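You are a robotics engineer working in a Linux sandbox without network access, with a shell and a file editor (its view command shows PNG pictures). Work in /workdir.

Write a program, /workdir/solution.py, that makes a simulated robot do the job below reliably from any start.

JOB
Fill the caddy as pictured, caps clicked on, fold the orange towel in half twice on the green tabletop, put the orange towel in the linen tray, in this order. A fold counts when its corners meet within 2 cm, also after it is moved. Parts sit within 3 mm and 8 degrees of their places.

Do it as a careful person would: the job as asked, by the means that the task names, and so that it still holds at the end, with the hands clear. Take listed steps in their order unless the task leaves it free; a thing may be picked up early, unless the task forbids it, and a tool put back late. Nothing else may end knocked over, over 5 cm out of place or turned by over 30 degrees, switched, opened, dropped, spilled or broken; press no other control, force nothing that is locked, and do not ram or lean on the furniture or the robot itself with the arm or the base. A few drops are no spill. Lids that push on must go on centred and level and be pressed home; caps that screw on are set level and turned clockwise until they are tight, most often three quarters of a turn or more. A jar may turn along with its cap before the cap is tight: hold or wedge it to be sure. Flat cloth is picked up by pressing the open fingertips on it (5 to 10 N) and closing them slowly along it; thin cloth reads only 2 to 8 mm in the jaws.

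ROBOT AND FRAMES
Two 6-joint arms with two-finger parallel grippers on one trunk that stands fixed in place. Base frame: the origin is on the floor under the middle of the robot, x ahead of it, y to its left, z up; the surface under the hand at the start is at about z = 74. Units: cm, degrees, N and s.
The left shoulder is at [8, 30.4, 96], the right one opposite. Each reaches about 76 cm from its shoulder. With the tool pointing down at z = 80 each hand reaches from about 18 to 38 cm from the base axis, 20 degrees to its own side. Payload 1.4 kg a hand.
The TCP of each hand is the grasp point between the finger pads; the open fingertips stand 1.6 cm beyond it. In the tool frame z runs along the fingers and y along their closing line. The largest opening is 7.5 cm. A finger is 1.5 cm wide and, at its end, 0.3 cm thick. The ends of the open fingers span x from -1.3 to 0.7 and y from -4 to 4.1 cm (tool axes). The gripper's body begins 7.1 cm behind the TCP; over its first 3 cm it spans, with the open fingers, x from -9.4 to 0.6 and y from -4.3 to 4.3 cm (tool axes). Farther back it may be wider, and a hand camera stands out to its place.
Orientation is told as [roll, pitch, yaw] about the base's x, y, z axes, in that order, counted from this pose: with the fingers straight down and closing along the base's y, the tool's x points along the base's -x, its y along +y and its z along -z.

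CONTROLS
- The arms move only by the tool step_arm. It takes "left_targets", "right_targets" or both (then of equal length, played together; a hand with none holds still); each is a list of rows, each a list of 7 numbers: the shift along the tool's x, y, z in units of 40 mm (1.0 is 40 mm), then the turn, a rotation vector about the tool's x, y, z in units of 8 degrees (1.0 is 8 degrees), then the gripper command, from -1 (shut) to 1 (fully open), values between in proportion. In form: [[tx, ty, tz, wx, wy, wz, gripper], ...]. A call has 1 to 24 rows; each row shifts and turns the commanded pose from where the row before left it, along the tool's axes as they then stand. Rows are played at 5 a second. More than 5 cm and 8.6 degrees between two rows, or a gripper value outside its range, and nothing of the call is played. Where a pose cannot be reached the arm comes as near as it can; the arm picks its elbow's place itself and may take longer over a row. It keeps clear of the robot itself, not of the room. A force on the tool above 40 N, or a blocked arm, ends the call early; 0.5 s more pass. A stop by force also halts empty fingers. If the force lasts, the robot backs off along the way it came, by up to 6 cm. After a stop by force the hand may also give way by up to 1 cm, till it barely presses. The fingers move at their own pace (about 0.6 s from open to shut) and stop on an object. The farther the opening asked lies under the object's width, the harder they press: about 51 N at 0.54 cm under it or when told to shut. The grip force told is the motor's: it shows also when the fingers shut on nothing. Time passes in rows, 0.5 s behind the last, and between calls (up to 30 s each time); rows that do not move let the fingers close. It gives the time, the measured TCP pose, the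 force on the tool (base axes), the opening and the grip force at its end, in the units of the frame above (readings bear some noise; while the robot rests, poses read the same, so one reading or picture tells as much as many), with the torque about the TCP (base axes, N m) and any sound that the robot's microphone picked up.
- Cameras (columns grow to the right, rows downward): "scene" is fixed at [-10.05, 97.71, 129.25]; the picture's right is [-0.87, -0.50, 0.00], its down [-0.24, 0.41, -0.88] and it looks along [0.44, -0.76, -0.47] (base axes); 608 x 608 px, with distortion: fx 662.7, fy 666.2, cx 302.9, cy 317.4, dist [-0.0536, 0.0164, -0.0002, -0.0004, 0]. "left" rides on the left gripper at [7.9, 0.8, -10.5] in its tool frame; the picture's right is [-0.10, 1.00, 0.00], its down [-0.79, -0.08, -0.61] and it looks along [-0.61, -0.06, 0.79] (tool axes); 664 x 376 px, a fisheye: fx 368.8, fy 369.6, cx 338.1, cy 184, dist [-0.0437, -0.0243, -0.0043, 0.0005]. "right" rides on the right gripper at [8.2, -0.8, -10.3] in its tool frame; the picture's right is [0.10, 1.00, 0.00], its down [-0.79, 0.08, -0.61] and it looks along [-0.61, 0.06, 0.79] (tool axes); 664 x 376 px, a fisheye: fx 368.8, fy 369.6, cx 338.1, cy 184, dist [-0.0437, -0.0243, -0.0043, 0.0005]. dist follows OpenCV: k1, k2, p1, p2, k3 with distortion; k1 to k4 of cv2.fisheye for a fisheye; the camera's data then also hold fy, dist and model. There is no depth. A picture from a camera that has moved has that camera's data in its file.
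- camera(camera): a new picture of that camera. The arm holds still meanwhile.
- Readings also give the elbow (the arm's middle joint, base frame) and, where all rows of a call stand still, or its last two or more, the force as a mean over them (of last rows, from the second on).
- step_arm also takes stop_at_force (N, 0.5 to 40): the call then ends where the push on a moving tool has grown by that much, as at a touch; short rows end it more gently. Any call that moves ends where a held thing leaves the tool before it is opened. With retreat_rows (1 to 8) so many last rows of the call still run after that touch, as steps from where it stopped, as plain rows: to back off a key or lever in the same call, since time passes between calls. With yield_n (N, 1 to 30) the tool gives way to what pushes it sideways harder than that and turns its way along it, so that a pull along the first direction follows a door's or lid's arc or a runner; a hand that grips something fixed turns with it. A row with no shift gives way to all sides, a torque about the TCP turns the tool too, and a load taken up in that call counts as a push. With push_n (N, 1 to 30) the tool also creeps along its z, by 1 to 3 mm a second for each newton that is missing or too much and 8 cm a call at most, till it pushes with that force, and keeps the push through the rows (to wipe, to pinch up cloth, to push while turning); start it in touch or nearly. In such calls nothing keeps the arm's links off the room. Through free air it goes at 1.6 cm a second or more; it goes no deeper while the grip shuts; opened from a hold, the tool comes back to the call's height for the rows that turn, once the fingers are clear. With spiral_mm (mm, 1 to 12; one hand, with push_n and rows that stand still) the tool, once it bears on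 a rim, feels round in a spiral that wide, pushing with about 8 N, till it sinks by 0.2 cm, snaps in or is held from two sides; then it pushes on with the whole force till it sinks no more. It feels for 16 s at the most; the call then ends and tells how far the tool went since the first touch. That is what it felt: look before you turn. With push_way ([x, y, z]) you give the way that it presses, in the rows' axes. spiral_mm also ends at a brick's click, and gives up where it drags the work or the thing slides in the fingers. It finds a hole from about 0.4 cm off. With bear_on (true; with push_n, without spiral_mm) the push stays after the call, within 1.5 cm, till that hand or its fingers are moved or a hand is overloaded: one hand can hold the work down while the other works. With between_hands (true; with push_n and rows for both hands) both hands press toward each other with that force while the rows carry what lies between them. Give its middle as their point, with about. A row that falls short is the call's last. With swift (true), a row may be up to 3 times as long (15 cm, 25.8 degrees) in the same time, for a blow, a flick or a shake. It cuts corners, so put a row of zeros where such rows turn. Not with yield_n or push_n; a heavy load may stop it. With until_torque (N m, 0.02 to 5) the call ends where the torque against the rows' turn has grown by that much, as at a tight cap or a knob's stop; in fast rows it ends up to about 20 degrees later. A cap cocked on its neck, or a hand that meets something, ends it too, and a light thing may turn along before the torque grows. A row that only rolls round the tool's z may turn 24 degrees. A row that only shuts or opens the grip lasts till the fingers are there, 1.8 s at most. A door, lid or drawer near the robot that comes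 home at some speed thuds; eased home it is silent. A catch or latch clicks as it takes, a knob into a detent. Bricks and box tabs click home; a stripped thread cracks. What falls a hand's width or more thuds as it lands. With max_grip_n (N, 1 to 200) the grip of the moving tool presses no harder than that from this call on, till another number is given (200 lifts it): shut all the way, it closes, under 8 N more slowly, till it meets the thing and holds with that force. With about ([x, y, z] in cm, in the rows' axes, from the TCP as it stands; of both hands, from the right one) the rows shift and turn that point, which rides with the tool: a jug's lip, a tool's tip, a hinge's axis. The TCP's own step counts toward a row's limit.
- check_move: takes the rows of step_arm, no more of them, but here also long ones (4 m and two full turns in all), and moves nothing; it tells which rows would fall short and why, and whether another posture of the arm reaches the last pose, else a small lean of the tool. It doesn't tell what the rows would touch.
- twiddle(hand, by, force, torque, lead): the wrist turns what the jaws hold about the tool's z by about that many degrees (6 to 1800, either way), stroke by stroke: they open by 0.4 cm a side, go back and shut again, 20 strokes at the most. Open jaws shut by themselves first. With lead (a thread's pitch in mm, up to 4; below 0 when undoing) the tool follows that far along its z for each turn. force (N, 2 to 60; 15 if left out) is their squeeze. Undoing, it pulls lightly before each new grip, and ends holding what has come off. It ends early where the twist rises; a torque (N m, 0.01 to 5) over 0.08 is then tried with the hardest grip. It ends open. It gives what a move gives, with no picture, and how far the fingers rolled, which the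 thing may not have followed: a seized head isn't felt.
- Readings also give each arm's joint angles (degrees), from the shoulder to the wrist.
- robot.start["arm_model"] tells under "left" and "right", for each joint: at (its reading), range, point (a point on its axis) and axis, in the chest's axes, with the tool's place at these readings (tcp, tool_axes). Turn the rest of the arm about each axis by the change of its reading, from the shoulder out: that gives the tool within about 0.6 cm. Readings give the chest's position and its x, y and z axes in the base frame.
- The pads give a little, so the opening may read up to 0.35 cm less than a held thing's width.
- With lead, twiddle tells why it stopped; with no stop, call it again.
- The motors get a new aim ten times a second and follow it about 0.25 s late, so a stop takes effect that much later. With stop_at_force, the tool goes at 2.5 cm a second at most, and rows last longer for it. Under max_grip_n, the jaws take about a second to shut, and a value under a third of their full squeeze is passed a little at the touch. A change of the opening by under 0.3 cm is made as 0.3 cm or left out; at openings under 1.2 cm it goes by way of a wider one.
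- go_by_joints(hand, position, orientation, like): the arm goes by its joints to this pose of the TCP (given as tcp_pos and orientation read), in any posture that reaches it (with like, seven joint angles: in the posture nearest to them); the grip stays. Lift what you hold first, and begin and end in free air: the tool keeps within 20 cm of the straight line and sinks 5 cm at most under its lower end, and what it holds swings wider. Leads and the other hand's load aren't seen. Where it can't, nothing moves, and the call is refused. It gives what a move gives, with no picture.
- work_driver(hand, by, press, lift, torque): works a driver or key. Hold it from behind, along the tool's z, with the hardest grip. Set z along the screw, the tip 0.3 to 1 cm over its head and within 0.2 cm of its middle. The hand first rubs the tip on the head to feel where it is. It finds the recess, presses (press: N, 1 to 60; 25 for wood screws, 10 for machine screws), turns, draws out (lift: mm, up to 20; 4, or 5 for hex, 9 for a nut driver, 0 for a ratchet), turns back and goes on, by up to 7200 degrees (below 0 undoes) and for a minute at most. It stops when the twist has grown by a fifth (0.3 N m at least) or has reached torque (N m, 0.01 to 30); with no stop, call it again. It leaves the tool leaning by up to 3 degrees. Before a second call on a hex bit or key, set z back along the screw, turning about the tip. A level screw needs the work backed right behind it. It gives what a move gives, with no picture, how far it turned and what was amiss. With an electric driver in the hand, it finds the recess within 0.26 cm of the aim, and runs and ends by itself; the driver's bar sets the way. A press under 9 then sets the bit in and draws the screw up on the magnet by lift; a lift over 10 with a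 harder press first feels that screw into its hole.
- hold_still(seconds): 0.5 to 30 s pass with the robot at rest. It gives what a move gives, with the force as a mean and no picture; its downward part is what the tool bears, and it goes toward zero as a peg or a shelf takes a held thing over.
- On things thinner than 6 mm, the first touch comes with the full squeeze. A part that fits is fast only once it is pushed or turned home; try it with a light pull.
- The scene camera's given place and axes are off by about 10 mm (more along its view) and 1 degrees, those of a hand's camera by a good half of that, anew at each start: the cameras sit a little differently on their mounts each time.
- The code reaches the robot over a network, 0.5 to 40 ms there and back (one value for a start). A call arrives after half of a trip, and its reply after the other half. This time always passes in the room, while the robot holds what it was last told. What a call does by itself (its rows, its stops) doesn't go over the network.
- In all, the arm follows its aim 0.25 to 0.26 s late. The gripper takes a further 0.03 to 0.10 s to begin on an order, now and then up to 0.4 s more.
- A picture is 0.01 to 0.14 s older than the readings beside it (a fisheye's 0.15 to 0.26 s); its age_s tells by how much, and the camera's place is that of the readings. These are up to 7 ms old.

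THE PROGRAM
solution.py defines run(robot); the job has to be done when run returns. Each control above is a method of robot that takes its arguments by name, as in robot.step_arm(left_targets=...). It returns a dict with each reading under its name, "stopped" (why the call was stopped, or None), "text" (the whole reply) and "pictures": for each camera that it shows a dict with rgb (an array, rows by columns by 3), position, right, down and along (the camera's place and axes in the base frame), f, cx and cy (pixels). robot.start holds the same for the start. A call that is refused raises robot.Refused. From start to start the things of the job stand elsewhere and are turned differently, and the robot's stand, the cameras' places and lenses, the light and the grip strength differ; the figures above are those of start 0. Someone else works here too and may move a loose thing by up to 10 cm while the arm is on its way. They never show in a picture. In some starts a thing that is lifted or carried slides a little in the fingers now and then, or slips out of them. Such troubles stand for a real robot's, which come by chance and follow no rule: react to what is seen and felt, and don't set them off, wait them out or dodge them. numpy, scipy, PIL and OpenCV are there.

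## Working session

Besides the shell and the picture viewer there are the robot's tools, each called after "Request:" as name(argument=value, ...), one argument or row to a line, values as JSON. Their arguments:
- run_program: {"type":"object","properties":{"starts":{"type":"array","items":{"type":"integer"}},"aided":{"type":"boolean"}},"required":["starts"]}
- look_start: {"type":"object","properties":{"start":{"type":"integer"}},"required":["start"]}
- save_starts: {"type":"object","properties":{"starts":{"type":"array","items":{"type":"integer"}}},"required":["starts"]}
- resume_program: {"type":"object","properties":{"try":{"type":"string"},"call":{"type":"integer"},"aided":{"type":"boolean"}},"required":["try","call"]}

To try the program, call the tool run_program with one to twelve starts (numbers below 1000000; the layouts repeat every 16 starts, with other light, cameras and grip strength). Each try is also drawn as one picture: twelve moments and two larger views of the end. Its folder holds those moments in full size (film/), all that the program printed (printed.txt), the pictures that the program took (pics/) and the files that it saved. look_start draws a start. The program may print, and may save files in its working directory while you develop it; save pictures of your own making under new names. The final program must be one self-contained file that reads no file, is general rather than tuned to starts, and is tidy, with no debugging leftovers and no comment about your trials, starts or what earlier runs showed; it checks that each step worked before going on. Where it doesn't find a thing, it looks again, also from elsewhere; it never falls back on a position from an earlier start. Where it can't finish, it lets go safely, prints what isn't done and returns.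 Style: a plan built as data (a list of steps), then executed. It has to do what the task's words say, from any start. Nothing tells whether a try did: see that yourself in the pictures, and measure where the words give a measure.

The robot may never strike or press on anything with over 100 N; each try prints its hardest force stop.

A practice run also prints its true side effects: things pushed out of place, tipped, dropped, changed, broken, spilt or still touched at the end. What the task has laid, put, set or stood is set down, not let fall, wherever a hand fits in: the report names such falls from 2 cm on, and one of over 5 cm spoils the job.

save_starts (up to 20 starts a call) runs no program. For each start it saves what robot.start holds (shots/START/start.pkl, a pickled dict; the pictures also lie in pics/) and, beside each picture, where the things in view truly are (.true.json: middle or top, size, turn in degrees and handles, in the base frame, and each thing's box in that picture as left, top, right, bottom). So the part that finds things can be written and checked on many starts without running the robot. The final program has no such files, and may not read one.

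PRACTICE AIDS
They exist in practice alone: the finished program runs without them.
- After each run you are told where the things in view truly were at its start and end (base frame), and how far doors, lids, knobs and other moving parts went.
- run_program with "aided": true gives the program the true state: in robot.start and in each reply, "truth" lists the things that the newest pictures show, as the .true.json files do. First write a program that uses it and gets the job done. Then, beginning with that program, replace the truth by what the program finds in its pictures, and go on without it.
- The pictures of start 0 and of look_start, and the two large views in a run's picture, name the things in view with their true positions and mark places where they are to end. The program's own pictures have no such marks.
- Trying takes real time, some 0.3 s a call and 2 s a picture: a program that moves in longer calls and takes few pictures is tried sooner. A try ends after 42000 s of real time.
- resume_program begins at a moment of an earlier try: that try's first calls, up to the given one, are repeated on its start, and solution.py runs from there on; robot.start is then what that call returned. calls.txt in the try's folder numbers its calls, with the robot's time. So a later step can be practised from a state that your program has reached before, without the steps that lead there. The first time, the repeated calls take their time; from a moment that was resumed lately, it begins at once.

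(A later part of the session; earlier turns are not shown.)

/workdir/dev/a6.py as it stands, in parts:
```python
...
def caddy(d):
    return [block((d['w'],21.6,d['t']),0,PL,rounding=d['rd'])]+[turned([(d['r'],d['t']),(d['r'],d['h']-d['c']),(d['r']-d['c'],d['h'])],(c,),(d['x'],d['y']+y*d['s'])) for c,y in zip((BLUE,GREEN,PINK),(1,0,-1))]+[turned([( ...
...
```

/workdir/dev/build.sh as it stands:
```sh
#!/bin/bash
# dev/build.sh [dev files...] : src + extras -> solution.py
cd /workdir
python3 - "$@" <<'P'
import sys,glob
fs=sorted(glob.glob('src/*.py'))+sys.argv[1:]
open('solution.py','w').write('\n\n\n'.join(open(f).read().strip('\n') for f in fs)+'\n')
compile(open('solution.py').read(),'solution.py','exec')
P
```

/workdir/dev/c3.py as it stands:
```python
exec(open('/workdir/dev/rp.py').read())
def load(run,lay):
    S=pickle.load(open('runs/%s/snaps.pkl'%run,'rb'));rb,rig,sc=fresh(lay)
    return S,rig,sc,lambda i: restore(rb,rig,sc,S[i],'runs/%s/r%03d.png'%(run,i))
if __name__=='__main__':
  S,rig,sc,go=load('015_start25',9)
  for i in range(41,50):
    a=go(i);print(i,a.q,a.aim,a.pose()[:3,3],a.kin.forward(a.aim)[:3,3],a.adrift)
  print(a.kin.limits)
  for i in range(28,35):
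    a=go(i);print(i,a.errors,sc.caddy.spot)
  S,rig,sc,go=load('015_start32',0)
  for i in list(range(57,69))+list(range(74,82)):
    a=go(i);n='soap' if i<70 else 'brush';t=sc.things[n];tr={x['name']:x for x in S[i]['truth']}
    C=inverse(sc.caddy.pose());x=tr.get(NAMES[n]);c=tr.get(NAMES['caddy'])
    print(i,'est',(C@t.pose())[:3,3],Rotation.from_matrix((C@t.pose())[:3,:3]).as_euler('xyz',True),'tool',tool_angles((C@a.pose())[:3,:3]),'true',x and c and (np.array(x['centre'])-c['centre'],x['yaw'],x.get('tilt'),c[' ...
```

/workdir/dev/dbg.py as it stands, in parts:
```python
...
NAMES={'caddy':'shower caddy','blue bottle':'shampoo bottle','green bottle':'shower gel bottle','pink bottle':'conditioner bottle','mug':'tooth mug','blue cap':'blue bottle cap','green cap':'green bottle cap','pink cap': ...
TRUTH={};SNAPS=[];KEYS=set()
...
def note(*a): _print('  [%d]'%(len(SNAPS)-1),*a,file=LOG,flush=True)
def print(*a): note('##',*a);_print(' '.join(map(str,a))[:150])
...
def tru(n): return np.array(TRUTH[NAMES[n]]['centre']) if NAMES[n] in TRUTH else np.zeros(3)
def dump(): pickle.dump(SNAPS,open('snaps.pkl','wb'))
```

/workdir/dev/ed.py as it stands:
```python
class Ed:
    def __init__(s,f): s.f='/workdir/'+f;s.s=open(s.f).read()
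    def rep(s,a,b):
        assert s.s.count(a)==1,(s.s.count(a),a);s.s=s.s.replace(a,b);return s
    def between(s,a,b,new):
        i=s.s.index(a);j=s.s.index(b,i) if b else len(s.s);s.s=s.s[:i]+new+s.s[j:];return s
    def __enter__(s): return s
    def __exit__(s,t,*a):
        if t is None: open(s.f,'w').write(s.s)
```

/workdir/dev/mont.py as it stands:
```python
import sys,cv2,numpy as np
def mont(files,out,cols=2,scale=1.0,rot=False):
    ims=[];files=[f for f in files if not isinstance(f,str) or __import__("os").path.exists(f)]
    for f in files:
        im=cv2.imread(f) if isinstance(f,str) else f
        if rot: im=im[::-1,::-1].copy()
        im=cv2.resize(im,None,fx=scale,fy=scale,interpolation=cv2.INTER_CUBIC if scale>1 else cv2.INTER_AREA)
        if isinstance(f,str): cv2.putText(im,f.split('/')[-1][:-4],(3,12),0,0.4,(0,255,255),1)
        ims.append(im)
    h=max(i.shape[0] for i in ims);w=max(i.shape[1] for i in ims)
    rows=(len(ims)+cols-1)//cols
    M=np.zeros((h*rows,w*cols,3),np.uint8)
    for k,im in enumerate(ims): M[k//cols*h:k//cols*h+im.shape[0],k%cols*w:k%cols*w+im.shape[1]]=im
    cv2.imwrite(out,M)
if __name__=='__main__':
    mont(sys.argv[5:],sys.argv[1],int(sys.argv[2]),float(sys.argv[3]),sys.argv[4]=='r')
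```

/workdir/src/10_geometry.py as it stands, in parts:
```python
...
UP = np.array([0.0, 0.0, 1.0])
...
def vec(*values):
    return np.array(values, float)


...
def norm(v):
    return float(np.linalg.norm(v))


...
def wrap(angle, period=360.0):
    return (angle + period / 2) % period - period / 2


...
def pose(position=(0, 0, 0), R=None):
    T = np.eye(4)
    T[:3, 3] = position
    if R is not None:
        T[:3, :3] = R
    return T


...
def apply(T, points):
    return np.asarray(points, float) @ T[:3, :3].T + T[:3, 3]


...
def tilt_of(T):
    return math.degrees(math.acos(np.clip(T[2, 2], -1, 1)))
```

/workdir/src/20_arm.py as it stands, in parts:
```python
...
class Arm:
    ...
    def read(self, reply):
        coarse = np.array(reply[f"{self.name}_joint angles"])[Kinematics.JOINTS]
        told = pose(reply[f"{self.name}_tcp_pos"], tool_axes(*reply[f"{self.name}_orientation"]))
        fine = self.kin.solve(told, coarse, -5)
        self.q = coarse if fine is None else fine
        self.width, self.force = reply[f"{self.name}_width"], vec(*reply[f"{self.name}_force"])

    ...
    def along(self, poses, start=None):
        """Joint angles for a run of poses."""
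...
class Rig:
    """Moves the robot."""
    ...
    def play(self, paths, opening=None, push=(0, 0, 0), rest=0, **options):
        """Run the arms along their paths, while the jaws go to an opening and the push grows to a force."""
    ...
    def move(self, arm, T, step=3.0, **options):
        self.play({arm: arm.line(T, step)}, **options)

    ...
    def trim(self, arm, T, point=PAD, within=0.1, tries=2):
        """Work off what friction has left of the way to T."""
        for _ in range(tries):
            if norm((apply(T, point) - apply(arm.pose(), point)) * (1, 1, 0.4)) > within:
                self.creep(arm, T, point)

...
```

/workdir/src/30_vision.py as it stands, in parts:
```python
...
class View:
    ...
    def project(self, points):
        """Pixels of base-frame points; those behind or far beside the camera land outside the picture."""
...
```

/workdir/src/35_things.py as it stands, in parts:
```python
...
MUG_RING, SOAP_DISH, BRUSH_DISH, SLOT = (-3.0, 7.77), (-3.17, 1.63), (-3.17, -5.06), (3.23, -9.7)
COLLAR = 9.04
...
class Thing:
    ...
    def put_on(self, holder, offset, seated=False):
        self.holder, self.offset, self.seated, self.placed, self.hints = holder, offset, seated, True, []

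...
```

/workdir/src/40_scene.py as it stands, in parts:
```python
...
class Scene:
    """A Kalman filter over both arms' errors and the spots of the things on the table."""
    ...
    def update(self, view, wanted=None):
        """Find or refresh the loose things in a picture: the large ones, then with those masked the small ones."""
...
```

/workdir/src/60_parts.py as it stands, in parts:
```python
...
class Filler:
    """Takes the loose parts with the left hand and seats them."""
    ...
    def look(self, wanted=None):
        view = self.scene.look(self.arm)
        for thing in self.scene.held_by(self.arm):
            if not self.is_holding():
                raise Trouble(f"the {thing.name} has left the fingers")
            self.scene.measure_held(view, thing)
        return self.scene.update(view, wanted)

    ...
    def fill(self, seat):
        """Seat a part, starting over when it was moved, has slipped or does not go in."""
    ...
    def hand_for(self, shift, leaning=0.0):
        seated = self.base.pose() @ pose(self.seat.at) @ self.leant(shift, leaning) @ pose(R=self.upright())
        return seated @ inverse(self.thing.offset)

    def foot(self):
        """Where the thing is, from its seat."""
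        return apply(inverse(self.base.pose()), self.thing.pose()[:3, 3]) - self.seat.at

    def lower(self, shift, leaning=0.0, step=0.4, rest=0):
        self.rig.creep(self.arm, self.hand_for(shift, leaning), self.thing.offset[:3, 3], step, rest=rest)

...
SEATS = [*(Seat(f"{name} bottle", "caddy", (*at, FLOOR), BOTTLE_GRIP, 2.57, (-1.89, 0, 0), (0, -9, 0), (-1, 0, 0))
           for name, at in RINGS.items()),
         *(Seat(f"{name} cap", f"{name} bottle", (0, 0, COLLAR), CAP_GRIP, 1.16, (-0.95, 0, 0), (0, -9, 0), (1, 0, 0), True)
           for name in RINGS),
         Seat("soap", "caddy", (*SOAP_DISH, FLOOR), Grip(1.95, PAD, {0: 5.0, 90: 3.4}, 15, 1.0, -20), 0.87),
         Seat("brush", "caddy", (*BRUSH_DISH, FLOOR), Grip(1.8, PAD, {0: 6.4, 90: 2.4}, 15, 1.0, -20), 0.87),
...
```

```bash
cd /workdir && grep -l spiral dev/*.py; python3 dev/mont.py v/m.png 3 0.8 r runs/018_start19/r088.png runs/018_start19/r089.png runs/018_start19/r090.png runs/018_start32/r103.png runs/018_start32/r104.png runs/018_start32/r105.png runs/018_start25/r087.png runs/018_start25/r088.png runs/018_start25/r089.png
```

```text
(no output)
```

View /workdir/v/m.png

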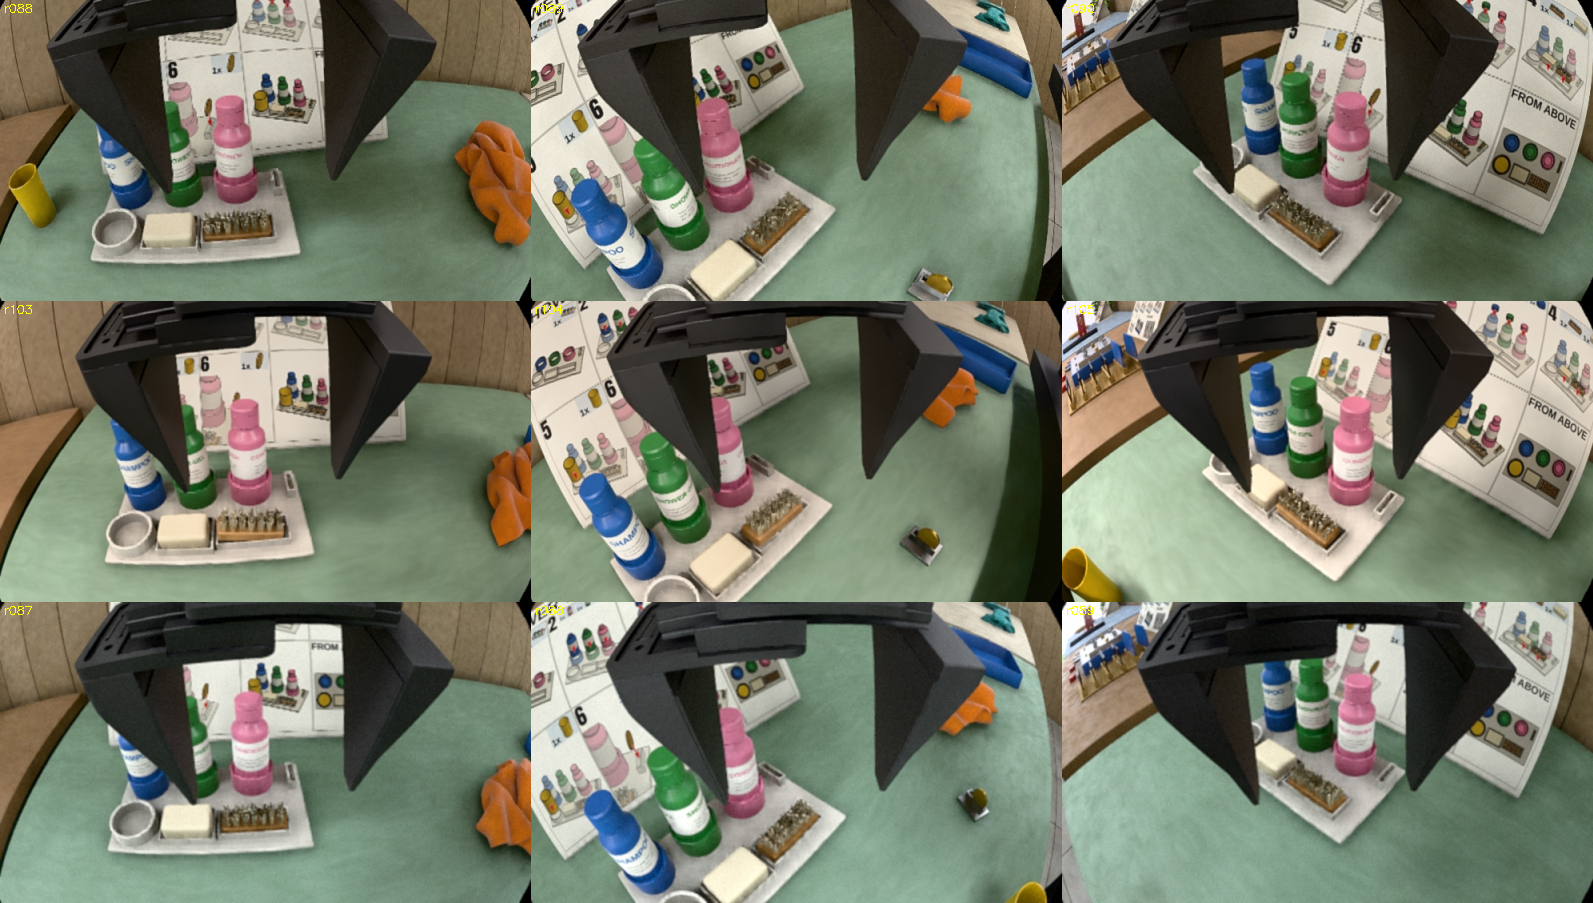

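```bash
cd /workdir && cat > dev/d1.py <<'EOF'
exec(open('/workdir/dev/c3.py').read().split("if __name__")[0])
from mont import mont
ims=[]
for run,lay,idx in (('018_start19',3,(87,88)),('018_start32',0,(102,103)),('018_start25',9,(86,87))):
    S,rig,sc,go=load(run,lay)
    for i in idx:
        a=go(i);v=sc.look(a);t=sc.things['brush'];c=v.project(apply(sc.caddy.pose(),(*BRUSH_DISH,1.5))).astype(int)
        print(norm(v.eye-t.pose()[:3,3]))
        im=v.rgb[...,::-1].astype(np.uint8);im=cv2.copyMakeBorder(im,100,100,100,100,0)[c[1]+50:c[1]+150,c[0]+20:c[0]+180][::-1,::-1]
        ims.append(cv2.resize(im,None,fx=4,fy=4,interpolation=cv2.INTER_CUBIC))
mont(ims,'v/m.png',2)
EOF
cd dev && sed -i 's#^exec(open(.\/workdir\/dev\/c3#import os,sys;os.chdir("/workdir");sys.path.insert(0,"dev")\n&#' d1.py && cd .. && python3 dev/d1.py; cat dev/vt.py
```

```text
14.93522947960358
29.28804004040032
15.070314741169728
29.83466278786194
14.153105713600755
30.105858270173453
import sys,pickle,time
sys.path.insert(0,'/workdir/dev')
import glob
for f in sorted(glob.glob('/workdir/src/[1-8]*.py')): exec(compile(open(f).read(),f,'exec'))
from mont import mont
np.set_printoptions(suppress=True,linewidth=200,precision=2)
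PAL=np.array([[255,0,255],[110,150,110],[255,80,0],[0,200,0],[180,120,255],[0,120,255],[0,255,255],[30,70,120],[255,255,255],[140,140,140],[20,20,20],[0,0,0]],np.uint8)
def labim(v): return PAL[v.labels]
def draw(v,items,zoom=1,crop=None,im=None,edges=False):
    im=np.ascontiguousarray(v.rgb[...,::-1].astype(np.uint8)) if im is None else im
    im=cv2.resize(im,None,fx=zoom,fy=zoom,interpolation=cv2.INTER_CUBIC);allp=[]
    for shape,T in items:
        P,u,n,c=outline(v,shape,T);allp.append(u)
        for x in u: cv2.circle(im,tuple(np.rint(((x+.5)*zoom-.5)*16).astype(int)),int(6+4*min(zoom,3)),(0,0,255),-1,cv2.LINE_AA,4)
        if edges and len(u):
            off,_=v.find_edges(u,n,c,3,True)
            for x in (u+off[:,None]*n)[np.isfinite(off)]: cv2.circle(im,tuple(np.rint(((x+.5)*zoom-.5)*16).astype(int)),14,(255,255,0),-1,cv2.LINE_AA,4)
    if crop is not None:
        c=np.vstack(allp).mean(0) if len(np.vstack(allp)) else v.centre
        im=cv2.getRectSubPix(im,(int(crop[0]*zoom),int(crop[1]*zoom)),tuple(map(float,np.rint(c*zoom))))
    return im[::-1,::-1].copy() if v.fisheye else im
from scipy.spatial import cKDTree
def calibrate(make,d,free,V,T,prior=None,its=5,dark=False,first=24,minm=60,pw=3.0,others=None):
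    """fit dims d[free] of shape make(d) over views V with free poses T"""
    d=dict(d);prior=stiffness(3,10) if prior is None else prior;d0=dict(d);T0=list(T);n=len(free)
    for it in range(its):
        S=make(d);SS=[make({**d,k:d[k]+0.02}) for k in free];H=np.zeros((n,n));g=np.zeros(n);rs=[];fs=[]
        for k,v in enumerate(V):
            ot=others[k] if others else ()
            f=fit_outline(v,S,T[k],prior,ot,reach=first if it==0 else 6,against_dark=dark,centre=T0[k]);T[k]=f.pose;fs.append(f)
            if not f.good(minm,0.4): continue
            P,u,nn,c=outline(v,S,T[k],ot);off,_=v.find_edges(u,nn,c,3,dark);ok=np.abs(off)<1.5;P,u,nn,off,c=P[ok],u[ok],nn[ok],off[ok],c[ok]
            rate=np.stack([np.einsum("ij,ij->i",v.project(P+0.01*a)-u,nn) for a in np.eye(3)],1)/0.01
            D=[]
            for s2 in SS:
                _,u2,n2,c2=outline(v,s2,T[k],ot);dist,j=cKDTree(np.c_[u2,n2*15,c2]).query(np.c_[u,nn*15,c])
                e=np.einsum('ij,ij->i',u2[j]-u,unit(n2[j]+nn));D.append(np.where((np.abs(e)<1.2)&(dist<8),e,0)/0.02)
            J=np.hstack([rate,np.cross(P-T[k][:3,3],rate),np.array(D).T]);A=J.T@J;b=J.T@off
            A[:6,:6]+=prior*0.6;b[:6]+=0.6*prior@difference(T0[k],T[k]);K=A[6:,:6]@np.linalg.inv(A[:6,:6])
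            H+=A[6:,6:]-K@A[:6,6:];g+=b[6:]-K@b[:6];rs.append(off)
        st=np.linalg.solve(H+pw*np.eye(n),g+pw*np.array([d0[k]-d[k] for k in free]))
        for k,x in zip(free,st): d[k]+=x
        if it>=its-2: print({k:round(float(d[k]),3) for k in free},'rms %.3f'%np.concatenate(rs).std(),len(rs))
    return d,fs
```

View /workdir/v/m.png

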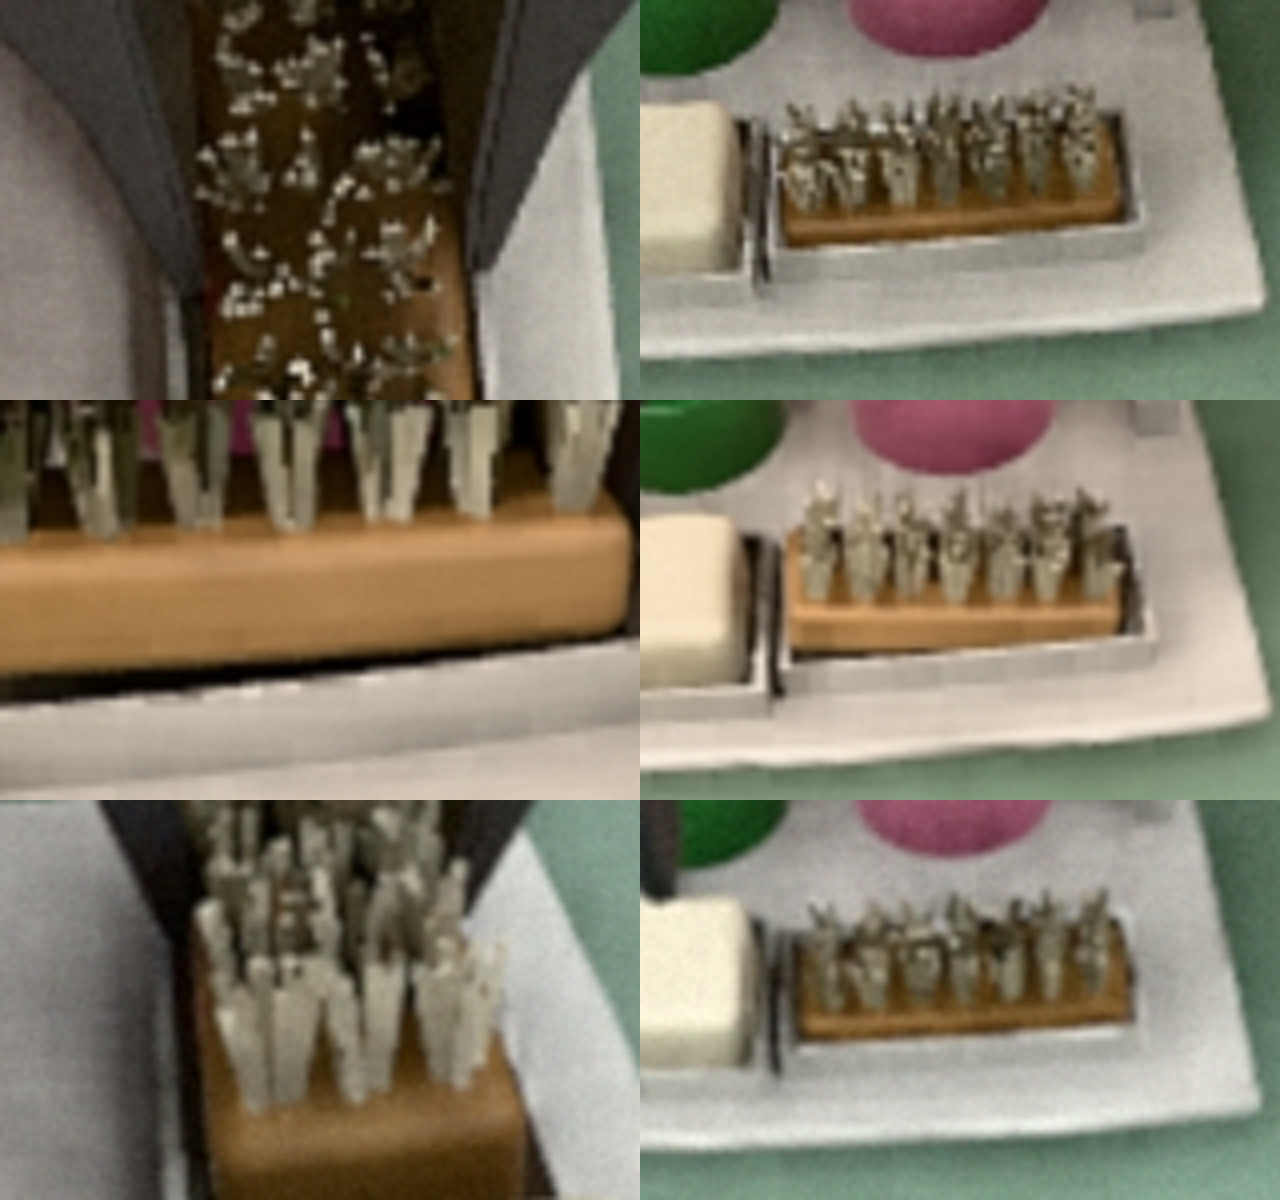

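```bash
cd /workdir && for d in runs/014* runs/015* runs/016* runs/017*; do f=$d/log.txt; [ -f $f ] || f=$d/printed.txt; echo == $d; awk '/\] soap$|^soap$/{p=1} /\] mug$|^mug$/{p=0} p' $f | grep -E "peck|took|TRUE|soap|brush" | sed 's/  */ /g' | cut -c1-130 | head -16; done; cat dev/e12.py | head -40
```

```text
== runs/014_start25
 [79] soap
 [82] took 0.03 [3.05 0.4 ] [ -1.3 -23.22 48.88] [ 0. -20. -0.56] [ 1.85 1.06 -0.37]
soap: the fingers missed it
soap: it has been moved
 [86] took 0.0 [3.02 0.4 ] [ -2.48 -22.91 67.64] [ 0. -20. -0.52] [ 1.7 1.7 -0.3]
soap: the fingers missed it
soap: it has been moved
 [90] took 4.93 [2.75 0.4 ] [ -1.01 -22.05 81.37] [ -0. -20. -0.53] [ 0.62 0.38 -1.06]
 [94] peck (0, 0) [1.94 0.07 4.03] [2.46 1.55 3.22] seen [2.38 1.56 3.18] 5.5 [-9.3 -0.9 2.1]
 [96] peck (0, 0.12) [1.03 0.02 3.09] [1.91 1.61 2.97] seen [1.92 1.6 2.91] 5.5 [-4.1 0.2 3.8]
 [98] peck (0, -0.12) [ 0.89 -0.15 2.11] [2.04 1.51 2.88] seen [2.02 1.51 2.83] 5.3 [-7.1 -0.8 2.7]
 [100] peck (0.25, 0) [1.17 0.05 2.04] [1.89 1.77 2.7 ] seen [1.88 1.79 2.66] 5.1 [-10.3 -1.5 2.9]
 [102] peck (-0.25, 0) [ 0.45 -0.03 2.14] [1.23 2.22 2.41] seen [1.2 2.23 2.38] 5.0 [-8.3 -0.2 2.3]
 [104] peck (0, 0.25) [ 0.85 -0.02 2.17] [1.38 2. 2.44] seen [1.33 2. 2.42] 4.0 [-9.4 -0.7 4.1]
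 [106] peck (0, -0.25) [ 0.5 -0.38 2.13] [1.12 1.13 2.26] seen [1.09 1.13 2.23] 3.4 [-10.1 -1.7 3.4]
soap: it does not go in
== runs/014_start32
== runs/015_start25
 [60] soap
soap: it does not show where it was
soap: it does not show where it was
soap: it does not show where it was
soap: it does not show where it was
soap: it does not show where it was
soap: it does not show where it was
soap: it does not show where it was
TROUBLE the soap would not go into its place
 [67] brush
brush: it does not show where it was
brush: it does not show where it was
brush: it does not show where it was
brush: it does not show where it was
brush: it does not show where it was
brush: it does not show where it was
== runs/015_start32
 [53] soap
 [56] took 4.97 [2.21 0.4 ] [ -0.3 -19.67 1.22] [ 0. -20. -1.01] [-0.14 0.01 -0.21]
 [60] peck (0, 0) [ 0.22 -0.32 1.63] [-0.06 0.15 0.57] seen [0.04 0.13 0.74] 0.8 [-7.6 -0.7 8.7]
 [62] peck (0, 0.12) [ 0.51 -0.15 1.78] [-0.02 0.18 0.62] seen [0.06 0.14 0.74] 1.2 [-8.5 -0.5 10.4]
 [64] peck (0, -0.12) [ 0.24 -0.38 1.67] [-0.09 0.11 0.5 ] seen [-0. 0.13 0.57] 0.9 [-5.7 0.1 10. ]
 [66] peck (0.25, 0) [ 0.52 -0.27 1.85] [-0.03 0.16 0.45] seen [0.05 0.12 0.64] 0.5 [-8.3 -1.8 12. ]
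 [68] peck (-0.25, 0) [ 0.05 -0.29 1.78] [-0.16 0.15 0.16] seen [-0.07 0.14 0.23] 1.2 [-7. -0.4 9.3]
 [69] TRUE rel [-3.3 1.8 0.2] 0 caddy [45. 36.5 75.7]
 [69] brush
brush: it does not show where it was
 [73] took 6.35 [3.59 0.25] [ -0.04 -19.61 -58.99] [ 0. -20. -1.] [-0. 0.13 -0.16]
 [77] peck (0, 0) [ 0.21 -0.44 1.33] [0.44 0.16 0.69] seen [0.55 0.21 0.79] 1.7 [-10. -1.1 10.1]
 [79] peck (0, 0.12) [ 0.49 -0.3 1.83] [0.57 0.38 0.71] seen [0.68 0.39 0.8 ] 2.1 [-7.4 0.4 9.9]
 [81] peck (0, -0.12) [ 0.26 -0.5 1.35] [0.66 0.28 0.83] seen [0.75 0.39 0.88] 2.2 [-9.3 1. 10.8]
 [83] peck (0.25, 0) [ 0.59 -0.42 1.76] [0.88 0.19 0.93] seen [0.94 0.29 0.94] 1.8 [-10.1 0.5 12.3]
 [85] peck (-0.25, 0) [-0.08 -0.52 1.36] [0.72 0.24 0.7 ] seen [0.87 0.31 0.85] 3.2 [-9.9 0.3 11.6]
== runs/016_start19
 [44] soap
 [47] took 4.96 [1.08 0.36] [ 0.39 -15. 1.4 ] [ 0. -15. -0.66] [-0.05 0.05 -0.16]
 [51] peck (0, 0) [-0.55 -0.09 1.44] [0.02 0. 0.2 ] seen [-0.03 -0.03 0.19] 0.7 [3.1 1.3 7.9]
 [52] TRUE rel [-3.2 1.7 0.2] 0 caddy [50. 26.5 75.7]
 [52] brush
 [55] took 2.34 [1.41 0.56] [ -7.41 -10.53 -55.58] [ -8. -10. 89.36] [ 0.1 -0.11 -0.07]
 [56] ## brush: stopped in row 5 (left hand): the held thing left the tool; the commanded pose is now the measured one
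 [61] took 2.34 [2.14 0.5 ] [ -8.36 -24.96 -31.94] [ -8. -25. 89.33] [-0.11 0.09 -0.23]
 [65] peck (0, 0) [-0.19 -0.01 1.56] [ 0.26 -0.01 0.47] seen [0.07 0.07 0.43] 0.6 [ 4.6 -2.3 6.1]
 [68] TRUE rel [-3.1 -5. 0.4] 0 caddy [50. 26.5 75.7]
== runs/016_start25
 [50] soap
 [53] took 4.96 [2.38 0.41] [ -0.05 -24.73 47.6 ] [ 0. -25. -0.61] [-0.17 -0.04 -0.08]
 [57] peck (0, 0) [-0.35 0.03 1.35] [1.19 0.18 0.93] seen [1.18 0.14 0.93] 1.2 [ 3.1 -1. 5.3]
 [59] peck (0, 0.12) [-0.45 0.14 1.4 ] [-0.01 0.1 0.08] seen [-0.04 0.13 0.07] 0.6 [-0.9 -0.1 5.7]
 [60] TRUE rel [-3.2 1.7 0.2] 0 caddy [59.9 31.5 75.7]
 [60] brush
 [60] ## brush: the hand has no room to take and seat the brush
 [60] ## brush: the hand has no room to take and seat the brush
 [60] ## brush: the hand has no room to take and seat the brush
 [60] ## brush: the hand has no room to take and seat the brush
 [60] ## brush: the hand has no room to take and seat the brush
 [60] ## brush: the hand has no room to take and seat the brush
 [60] ## brush: the hand has no room to take and seat the brush
 [60] ## TROUBLE the brush would not go into its place
== runs/016_start28
 [51] soap
 [54] took 4.97 [1.43 0.41] [ 0.12 -24.98 92.15] [ 0. -25. 0.7] [-0.08 -0.18 -0.14]
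 [58] peck (0, 0) [-0.47 0.05 1.41] [ 1.14 -0.05 0.88] seen [ 1.09 -0.09 0.93] 0.2 [-0.2 0.9 5.6]
 [60] peck (0, 0.12) [-0.44 0.07 1.45] [1.22 0.21 0.91] seen [1.24 0.17 0.98] 2.2 [ 1.1 -0.1 9.3]
 [62] peck (0, -0.12) [-0.27 -0.15 1.43] [ 1.23 -0.17 0.92] seen [ 1.22 -0.21 0.94] 2.1 [ 1.5 -0.7 6.9]
 [64] peck (0.25, 0) [ 0.39 -0.03 1.72] [1.7 0.14 0.88] seen [1.76 0.19 0.88] 3.8 [0.8 1. 9.2]
 [66] peck (-0.25, 0) [-0.47 -0.09 1.59] [1.06 0.07 0.82] seen [0.99 0.06 0.9 ] 2.1 [-0.6 0.8 8.1]
 [68] peck (0, 0.25) [-0.07 0.26 1.36] [0.78 0.44 0.29] seen [0.76 0.42 0.29] 1.2 [0.8 0.3 7. ]
 [70] TRUE rel [-2.3 2.1 1.1] 0 caddy [50. 21.5 75.7]
 [70] brush
 [73] took 2.34 [5.81 0.5 ] [ -8.2 -25.03 -5.24] [ -8. -25. 90.83] [-0.06 0.02 -0.15]
 [77] peck (0, 0) [-0.66 0.03 1. ] [0.21 0.02 0.32] seen [0.08 0.09 0.33] 0.5 [ 5.2 -3.2 6.5]
 [79] TRUE rel [-3.1 -5. 0.4] 0 caddy [49.9 21.5 75.7]
== runs/016_start32
 [51] soap
 [54] took 4.97 [1.58 0.41] [ 0.26 -24.46 1.43] [ 0. -25. -1.35] [-0.1 -0. -0.3]
 [58] peck (0, 0) [-0.35 0.05 1.56] [1.67 0.54 0.78] seen [1.72 0.49 1.05] 3.0 [-2.2 -1.9 8.8]
 [60] peck (0, 0.12) [-0.35 0.17 1.59] [1.51 0.7 0.82] seen [1.59 0.64 1.09] 1.8 [0.8 0.7 9.3]
 [62] peck (0, -0.12) [-0.38 -0.11 1.39] [0.07 0.05 0.49] seen [0.07 0.06 0.53] 0.1 [-3.2 0.6 14.8]
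 [64] peck (0.25, 0) [-0.01 -0.04 1.55] [1.66 0.37 0.92] seen [1.73 0.28 1.09] 2.3 [-1.4 -0.3 8.6]
 [66] peck (-0.25, 0) [-0.45 -0. 1.59] [0.01 0.22 0.45] seen [0.05 0.16 0.5 ] 0.5 [-3.2 0.3 13.6]
 [68] peck (0, 0.25) [-0.4 0.26 1.57] [1.26 0.72 0.9 ] seen [1.32 0.66 0.95] 3.0 [ 0.2 -0.5 8.2]
 [70] peck (0, -0.25) [-0.64 -0.3 1.37] [1.45 0.01 0.87] seen [ 1.39 -0.03 1.12] 2.4 [ 0. 0.7 10.3]
 [70] ## soap: it does not go in
 [74] took 4.97 [1.61 0.41] [ -0.03 -24.78 0.67] [ 0. -25. -1.21] [-0.05 0.05 -0.14]
 [78] peck (0, 0) [-0.32 -0.01 1.53] [1.02 0.28 0.75] seen [1.06 0.2 0.95] 1.5 [-2.8 -1.5 10. ]
 [80] peck (0, 0.12) [-0.36 0.06 1.42] [1.28 0.58 0.92] seen [1.3 0.5 1.05] 2.1 [-1.4 -1. 9. ]
 [82] peck (0, -0.12) [-0.52 -0.07 1.44] [ 0.03 -0.06 0.25] seen [ 0.04 -0.01 0.29] 0.4 [-2.5 0. 11. ]
 [83] TRUE rel [-3.1 1.7 0.2] 0 caddy [44.9 36.5 75.7]
 [83] brush
== runs/017_start19
def run(robot):
    rig=Rig(robot);arm=rig.left;rig.settle(arm)
    rig.travel(arm,station(26,31,95,0,0),95,4.7)
    def test(T):
        now=arm.kin.forward(arm.aim);rows=[]
        for P in (shifted(T,(95-T[2,3])*UP),T):
            d=difference(inverse(now)@P,np.eye(4));rows.append(np.r_[d[:3]/4,np.degrees(d[3:])/8,0.25].tolist());now=P
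        return robot.check_move(left_targets=rows)
    r=test(station(20.4,30.9,76,-10,87));note(r);r=test(station(30.4,30.9,76,-10,87));note(r)
    out=[]
    for yaw in (0,30,60,90,120):
        for pitch in (-20,-10,0,10,20):
            lo,hi=16,30
            for k in range(5):
                x=(lo+hi)/2;r=test(station(x,31,76.2,pitch,yaw))
                if 'row 2' in r['text']: lo=x
                else: hi=x
            out.append((yaw,pitch,hi));note(yaw,pitch,hi)
```

```bash
cd /workdir && head -8 runs/018_start19/calls.txt | cut -c1-160; cat > dev/callno.py <<'EOF'
import sys,re
for run in sys.argv[2:]:
    L=open('runs/%s/log.txt'%run).read().splitlines()
    i=[int(re.match(r'\s*\[(\d+)\]',l).group(1)) for l in L if re.fullmatch(r'\s*\[\d+\] '+sys.argv[1],l)][0]+1
    C=[l for l in open('runs/%s/calls.txt'%run).read().splitlines() if 'camera' in l and 'scene' not in l]
    print(run,'snap',i,C[i][:100])
EOF
python3 dev/callno.py soap 018_start19 018_start25 018_start28 018_start32
```

```text
1 0.8 s go_by_joints
2 1.5 s go_by_joints
3 3.9 s step_arm
4 5.6 s step_arm
5 5.6 s camera
6 11.1 s step_arm
7 11.1 s camera
8 16.9 s step_arm
018_start19 snap 51 156 236.6 s camera
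018_start25 snap 65 199 295.0 s camera
018_start28 snap 73 190 294.1 s camera
018_start32 snap 66 183 269.2 s camera
```

```bash
cd /workdir && ls runs/018_start19/pics | grep png | head -14 | tr '\n' ' '; for r in 19 25 28 32; do ls runs/018_start$r/pics | grep scene.png | tr '\n' ' '; echo; done; ls runs/018_start19 | grep -v -E '^(o|r)[0-9]'
```

```text
000_left.png 000_right.png 000_scene.png 006_left.png 009_left.png 012_left.png 015_left.png 017_left.png 019_left.png 026_left.png 028_left.png 031_left.png 034_left.png 040_left.png 000_scene.png 
000_scene.png 
000_scene.png 012_scene.png 078_scene.png 
000_scene.png 011_scene.png 
calls.txt
film
film.png
log.txt
pics
printed.txt
snaps.pkl
solution.py
```

```bash
cd /workdir && cat > dev/callno.py <<'EOF'
"""callno.py LABEL runs... : the call to resume from for the first look after a label (or a snapshot number)"""
import sys,re,glob,os
for run in sys.argv[2:]:
    L=open('runs/%s/log.txt'%run).read().splitlines()
    i=int(sys.argv[1]) if sys.argv[1].isdigit() else [int(re.match(r'\s*\[(-?\d+)\]',l).group(1)) for l in L if re.fullmatch(r'\s*\[-?\d+\] '+sys.argv[1],l)][0]
    P=sorted([os.path.basename(f) for f in glob.glob('runs/%s/pics/*.png'%run) if '/000_' not in f],key=lambda f:int(f.split('_')[0]))
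    C=[l for l in open('runs/%s/calls.txt'%run).read().splitlines() if 'camera' in l]
    C=[c for c,p in zip(C,P) if 'scene' not in p]
    print(run,'snap',i,'call',C[i][:100])
EOF
python3 dev/callno.py soap 018_start19 018_start25 018_start28 018_start32
cat > dev/res.py <<'EOF'
def resumed(robot,run,i):
    class F: start=pickle.load(open('/workdir/shots/0/start.pkl','rb'))
    rig=Rig(F);sc=Scene(rig);rig.robot=robot
    snap=pickle.load(open('/workdir/runs/%s/snaps.pkl'%run,'rb'))[i]
    sc.mean[:]=snap['mean'];sc.cov=snap['cov'].copy()
    for a in rig.arms: vars(a).update(copy.deepcopy(snap['arms'][a.name]))
    for n,(h,o,pl,se) in snap['things'].items():
        t=sc.things[n];t.holder=None if h is None else sc.things.get(h) or getattr(rig,h);t.offset=o;t.placed=pl;t.seated=se
    return rig,sc,snap
EOF
cat > dev/e13.py <<'EOF'
def tfoot(F):
    n=F.thing.name;t=TRUTH.get(NAMES[n]);c=TRUTH[NAMES['caddy']]
    return 'TRUE',tru(n)-tru('caddy')-vec(*F.seat.at[:2],0.2 if n=='soap' else 0.4),round(wrap(t['yaw']-c['yaw'],180)),t['tilt']
def trial(F,kind):
    arm=F.arm;seat=F.seat;rim=seat.depth*UP;hx,hy=(1.7,2.5) if seat.thing=='soap' else (1.2,3.2)
    if kind=='A':
        F.seat=seat;aside=vec(-0.12,0,0)
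        F.lower(aside+rim+UP,0,0.7,rest=2);F.look();F.lower(aside+rim+0.35*UP);F.rig.trim(arm,F.hand_for(aside+rim+0.15*UP),F.thing.offset[:3,3],0.12)
        a=F.foot();F.lower(aside+0.1*UP,step=0.15,rest=2)
    else:
        sy=0 if kind=='B' else 1
        F.seat=seat._replace(toe=(-hx,sy*hy,0),lean=(-sy*math.degrees(0.7/2/hy),-math.degrees(0.7/2/hx),0),draw=(-1,0.7*sy,0));way=vec(*F.seat.draw)
        start=-0.35*way+rim
        F.lower(start+UP,1,0.7,rest=2);F.look();F.lower(start+0.35*UP,1);a=F.foot()
        stages = [(-0.35, 0.1, 1), (-0.3, 0.35, 1), (-0.1, 0.4, 1), (0.1, 0.45, 1), (0.3, 0.5, 1),(0.3, 0.55, 0.75), (0.25, 0.6, 0.5), (0.2, 0.65, 0.25), (0.15, 0.75, 0),(0.05,0.95,0)]
        F.rig.play({arm: arm.along([F.hand_for(slide * way + rim - dip * UP, lean) for slide, dip, lean in stages])}, rest=2)
    c=F.foot();F.look()
    note(kind,a,c,'seen',F.foot(),round(tilt_of(F.thing.pose()),1),arm.force,*tfoot(F))
    F.seat=seat
def run(robot):
    t=robot.start.get('t') or 0
    run,i=RESUME
    rig,sc,_=resumed(robot,run,i);F=Filler(rig,sc);arm=rig.left
    try:
        for seat in SEATS[6:8]:
            seat=seat._replace(grip=seat.grip._replace(height=2.3,pitch=-28))
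            note(seat.thing)
            def insert():
                for kind in 'ABCABC':
                    try: trial(F,kind)
                    except Stopped as e: raise
                    except Trouble as e: print(e);F.seat=seat
                    F.rig.move(arm,F.hand_for((0,0,seat.depth+3)),1.0)
                Filler.insert(F)
            F.insert=insert
            try: F.fill(seat);note(*tfoot(F))
            except Trouble as e: print('TROUBLE',e)
    finally: dump()
EOF
```

```text
018_start19 snap 50 call 154 232.0 s camera
018_start25 snap 64 call 197 290.7 s camera
018_start28 snap 72 call 200 306.5 s camera
018_start32 snap 65 call 183 269.2 s camera
```

```bash
cd /workdir && cat > dev/res.py <<'EOF'
def resumed(robot,runs):
    class F: start=pickle.load(open('/workdir/shots/0/start.pkl','rb'))
    rig=Rig(F);sc=Scene(rig);rig.robot=robot
    name,pic=next(iter(robot.start['pictures'].items()))
    allsn=[(norm(vec(*s['pic']['position'])-pic['position']),run,i,s) for run,i in runs for s in [pickle.load(open('/workdir/runs/%s/snaps.pkl'%run,'rb'))[i]]]
    d,run,i,snap=min(allsn,key=lambda e:e[0]);note('resumed',run,i,d)
    sc.mean[:]=snap['mean'];sc.cov=snap['cov'].copy()
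    for a in rig.arms: vars(a).update(copy.deepcopy(snap['arms'][a.name]))
    for n,(h,o,pl,se) in snap['things'].items():
        t=sc.things[n];t.holder=None if h is None else sc.things.get(h) or getattr(rig,h);t.offset=o;t.placed=pl;t.seated=se
    return rig,sc,snap
EOF
python3 - <<'EOF'
import sys;sys.path.insert(0,'dev')
from ed import Ed
with Ed('dev/e13.py') as e:
    e.between("    t=robot.start.get","    try:\n        for seat","""    rig,sc,_=resumed(robot,[('018_start19',50),('018_start25',64),('018_start28',72),('018_start32',65)]);F=Filler(rig,sc);arm=rig.left
    sc.things['pink cap'].put_on(sc.things['pink bottle'],pose((0,0,COLLAR)),True)
""")
EOF
dev/build.sh dev/dbg.py dev/res.py dev/e13.py
```

```text
(no output)
```

Request:
resume_program(
  try="018_start32",
  call=183,
  aided=true,
)

```text
start 32: the program ran to its end; ended at 437 s after 122 calls; force stops 0; side effects: none; picture: runs/019_start32/film.png
truly, at the start (base frame, cm): shampoo bottle middle [19.2, 56.8, 79.1], turned -134.0 degrees; shower gel bottle middle [36.9, 20.3, 79.1], turned 151.0 degrees; conditioner bottle middle [21.8, 31.2, 79.1], turned 36.0 degrees; tooth mug middle [19.0, 41.0, 77.5], turned -3.0 degrees; guest soap middle [34.1, 50.4, 75.1], turned -88.0 degrees; small nail brush middle [27.1, 49.6, 75.2], turned 32.0 degrees; shower coin middle [28.3, 24.3, 75.8], turned -100.0 degrees; blue bottle cap middle [29.1, 12.2, 75.0], turned 49.0 degrees; green bottle cap middle [44.3, 18.5, 75.0], turned 83.0 degrees; pink bottle cap middle [27.5, 37.0, 75.0], turned 96.0 degrees; orange towel middle [40.3, -12.3, 76.0], its own corners [[39.9, -6.4, 74.2], [48.2, -20.5, 74.3], [40.5, -25.2, 75.0], [33.3, 2.5, 74.3]], 26% lying open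; green tabletop top [47.0, -1.0, 74.0], turned 90.0 degrees; kit basket top [37.0, -36.2, 74.4], turned -98.0 degrees; linen tray middle [37.0, -36.2, 76.2], turned -98.0 degrees; token holder middle [28.5, 24.2, 74.7], turned -100.0 degrees; shower caddy middle [45.0, 36.5, 75.7], turned -90.0 degrees
truly, at the end (base frame, cm): shampoo bottle middle [48.2, 43.6, 79.9], turned -162.0 degrees; shower gel bottle middle [48.2, 37.5, 79.9], turned 171.0 degrees; conditioner bottle middle [48.3, 31.3, 79.9], turned 80.0 degrees; tooth mug middle [19.0, 41.0, 77.5], turned -3.0 degrees; guest soap middle [41.7, 38.2, 75.9], turned -90.0 degrees; small nail brush middle [41.8, 31.5, 76.1], turned 90.0 degrees; shower coin middle [28.3, 24.3, 75.8], turned -100.0 degrees; blue bottle cap middle [48.2, 43.7, 84.9], turned 111.0 degrees; green bottle cap middle [48.2, 37.5, 84.9], turned 103.0 degrees; pink bottle cap middle [48.3, 31.3, 84.9], turned 86.0 degrees; orange towel middle [40.3, -12.3, 76.0], its own corners [[39.9, -6.4, 74.2], [48.2, -20.5, 74.3], [40.5, -25.2, 75.0], [33.3, 2.5, 74.3]], 26% lying open; green tabletop top [47.0, -1.0, 74.0], turned 90.0 degrees; kit basket top [37.0, -36.2, 74.4], turned -98.0 degrees; token holder middle [28.5, 24.2, 74.7], turned -100.0 degrees; shower caddy middle [45.0, 36.5, 75.7], turned -90.0 degrees; linen tray middle [37.0, -36.2, 76.2], turned -98.0 degrees
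```

Request:
resume_program(
  try="018_start28",
  call=200,
  aided=true,
)

```text
start 28: the program ran to its end; ended at 503 s after 140 calls; force stops 0; side effects: none; picture: runs/020_start28/film.png
truly, at the start (base frame, cm): shampoo bottle middle [28.2, -6.1, 79.1], turned 131.0 degrees; shower gel bottle middle [21.8, 31.4, 79.1], turned -20.0 degrees; conditioner bottle middle [22.7, 44.1, 79.1], turned -147.0 degrees; tooth mug middle [35.7, 23.8, 77.5], turned 44.0 degrees; guest soap middle [30.1, 35.9, 75.1], turned -178.0 degrees; small nail brush middle [37.3, -1.3, 75.2], turned 174.0 degrees; shower coin middle [46.7, 1.6, 75.8], turned -109.0 degrees; blue bottle cap middle [22.4, 23.8, 75.0], turned -30.0 degrees; green bottle cap middle [24.7, 17.0, 75.0], turned -99.0 degrees; pink bottle cap middle [53.0, 41.3, 75.0], turned 118.0 degrees; orange towel middle [40.5, -23.9, 76.1], its own corners [[37.6, -18.9, 74.2], [50.9, -28.2, 74.3], [46.0, -35.7, 75.1], [27.9, -13.4, 74.3]], 26% lying open; green tabletop top [52.0, -16.0, 74.0], turned 90.0 degrees; kit basket top [46.3, -58.1, 74.4], turned -71.0 degrees; token holder middle [46.9, 1.5, 74.7], turned -109.0 degrees; shower caddy middle [50.0, 21.5, 75.7], turned -90.0 degrees
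truly, at the end (base frame, cm): shampoo bottle middle [53.1, 28.7, 79.9], turned 158.0 degrees; shower gel bottle middle [53.2, 22.5, 79.9], turned -60.0 degrees; conditioner bottle middle [53.2, 16.4, 79.9], turned -168.0 degrees; tooth mug middle [35.7, 23.8, 77.5], turned 44.0 degrees; guest soap middle [46.7, 23.1, 75.9], turned 90.0 degrees; small nail brush middle [46.8, 16.4, 76.1], turned -90.0 degrees; shower coin middle [46.7, 1.6, 75.8], turned -109.0 degrees; blue bottle cap middle [53.1, 28.7, 84.9], turned 50.0 degrees; green bottle cap middle [53.2, 22.5, 84.9], turned -49.0 degrees; pink bottle cap middle [53.2, 16.4, 84.9], turned 99.0 degrees; orange towel middle [40.5, -23.9, 76.1], its own corners [[37.6, -18.9, 74.2], [50.9, -28.2, 74.3], [46.0, -35.7, 75.1], [27.9, -13.4, 74.3]], 26% lying open; green tabletop top [52.0, -16.0, 74.0], turned 90.0 degrees; kit basket top [46.3, -58.1, 74.4], turned -71.0 degrees; shower caddy middle [49.9, 21.5, 75.7], turned -90.0 degrees; token holder middle [46.9, 1.5, 74.7], turned -109.0 degrees; leaflet middle [71.0, 19.4, 87.3], turned -94.0 degrees
brush: the left hand cannot reach [48.4 16.3 90.6]
```

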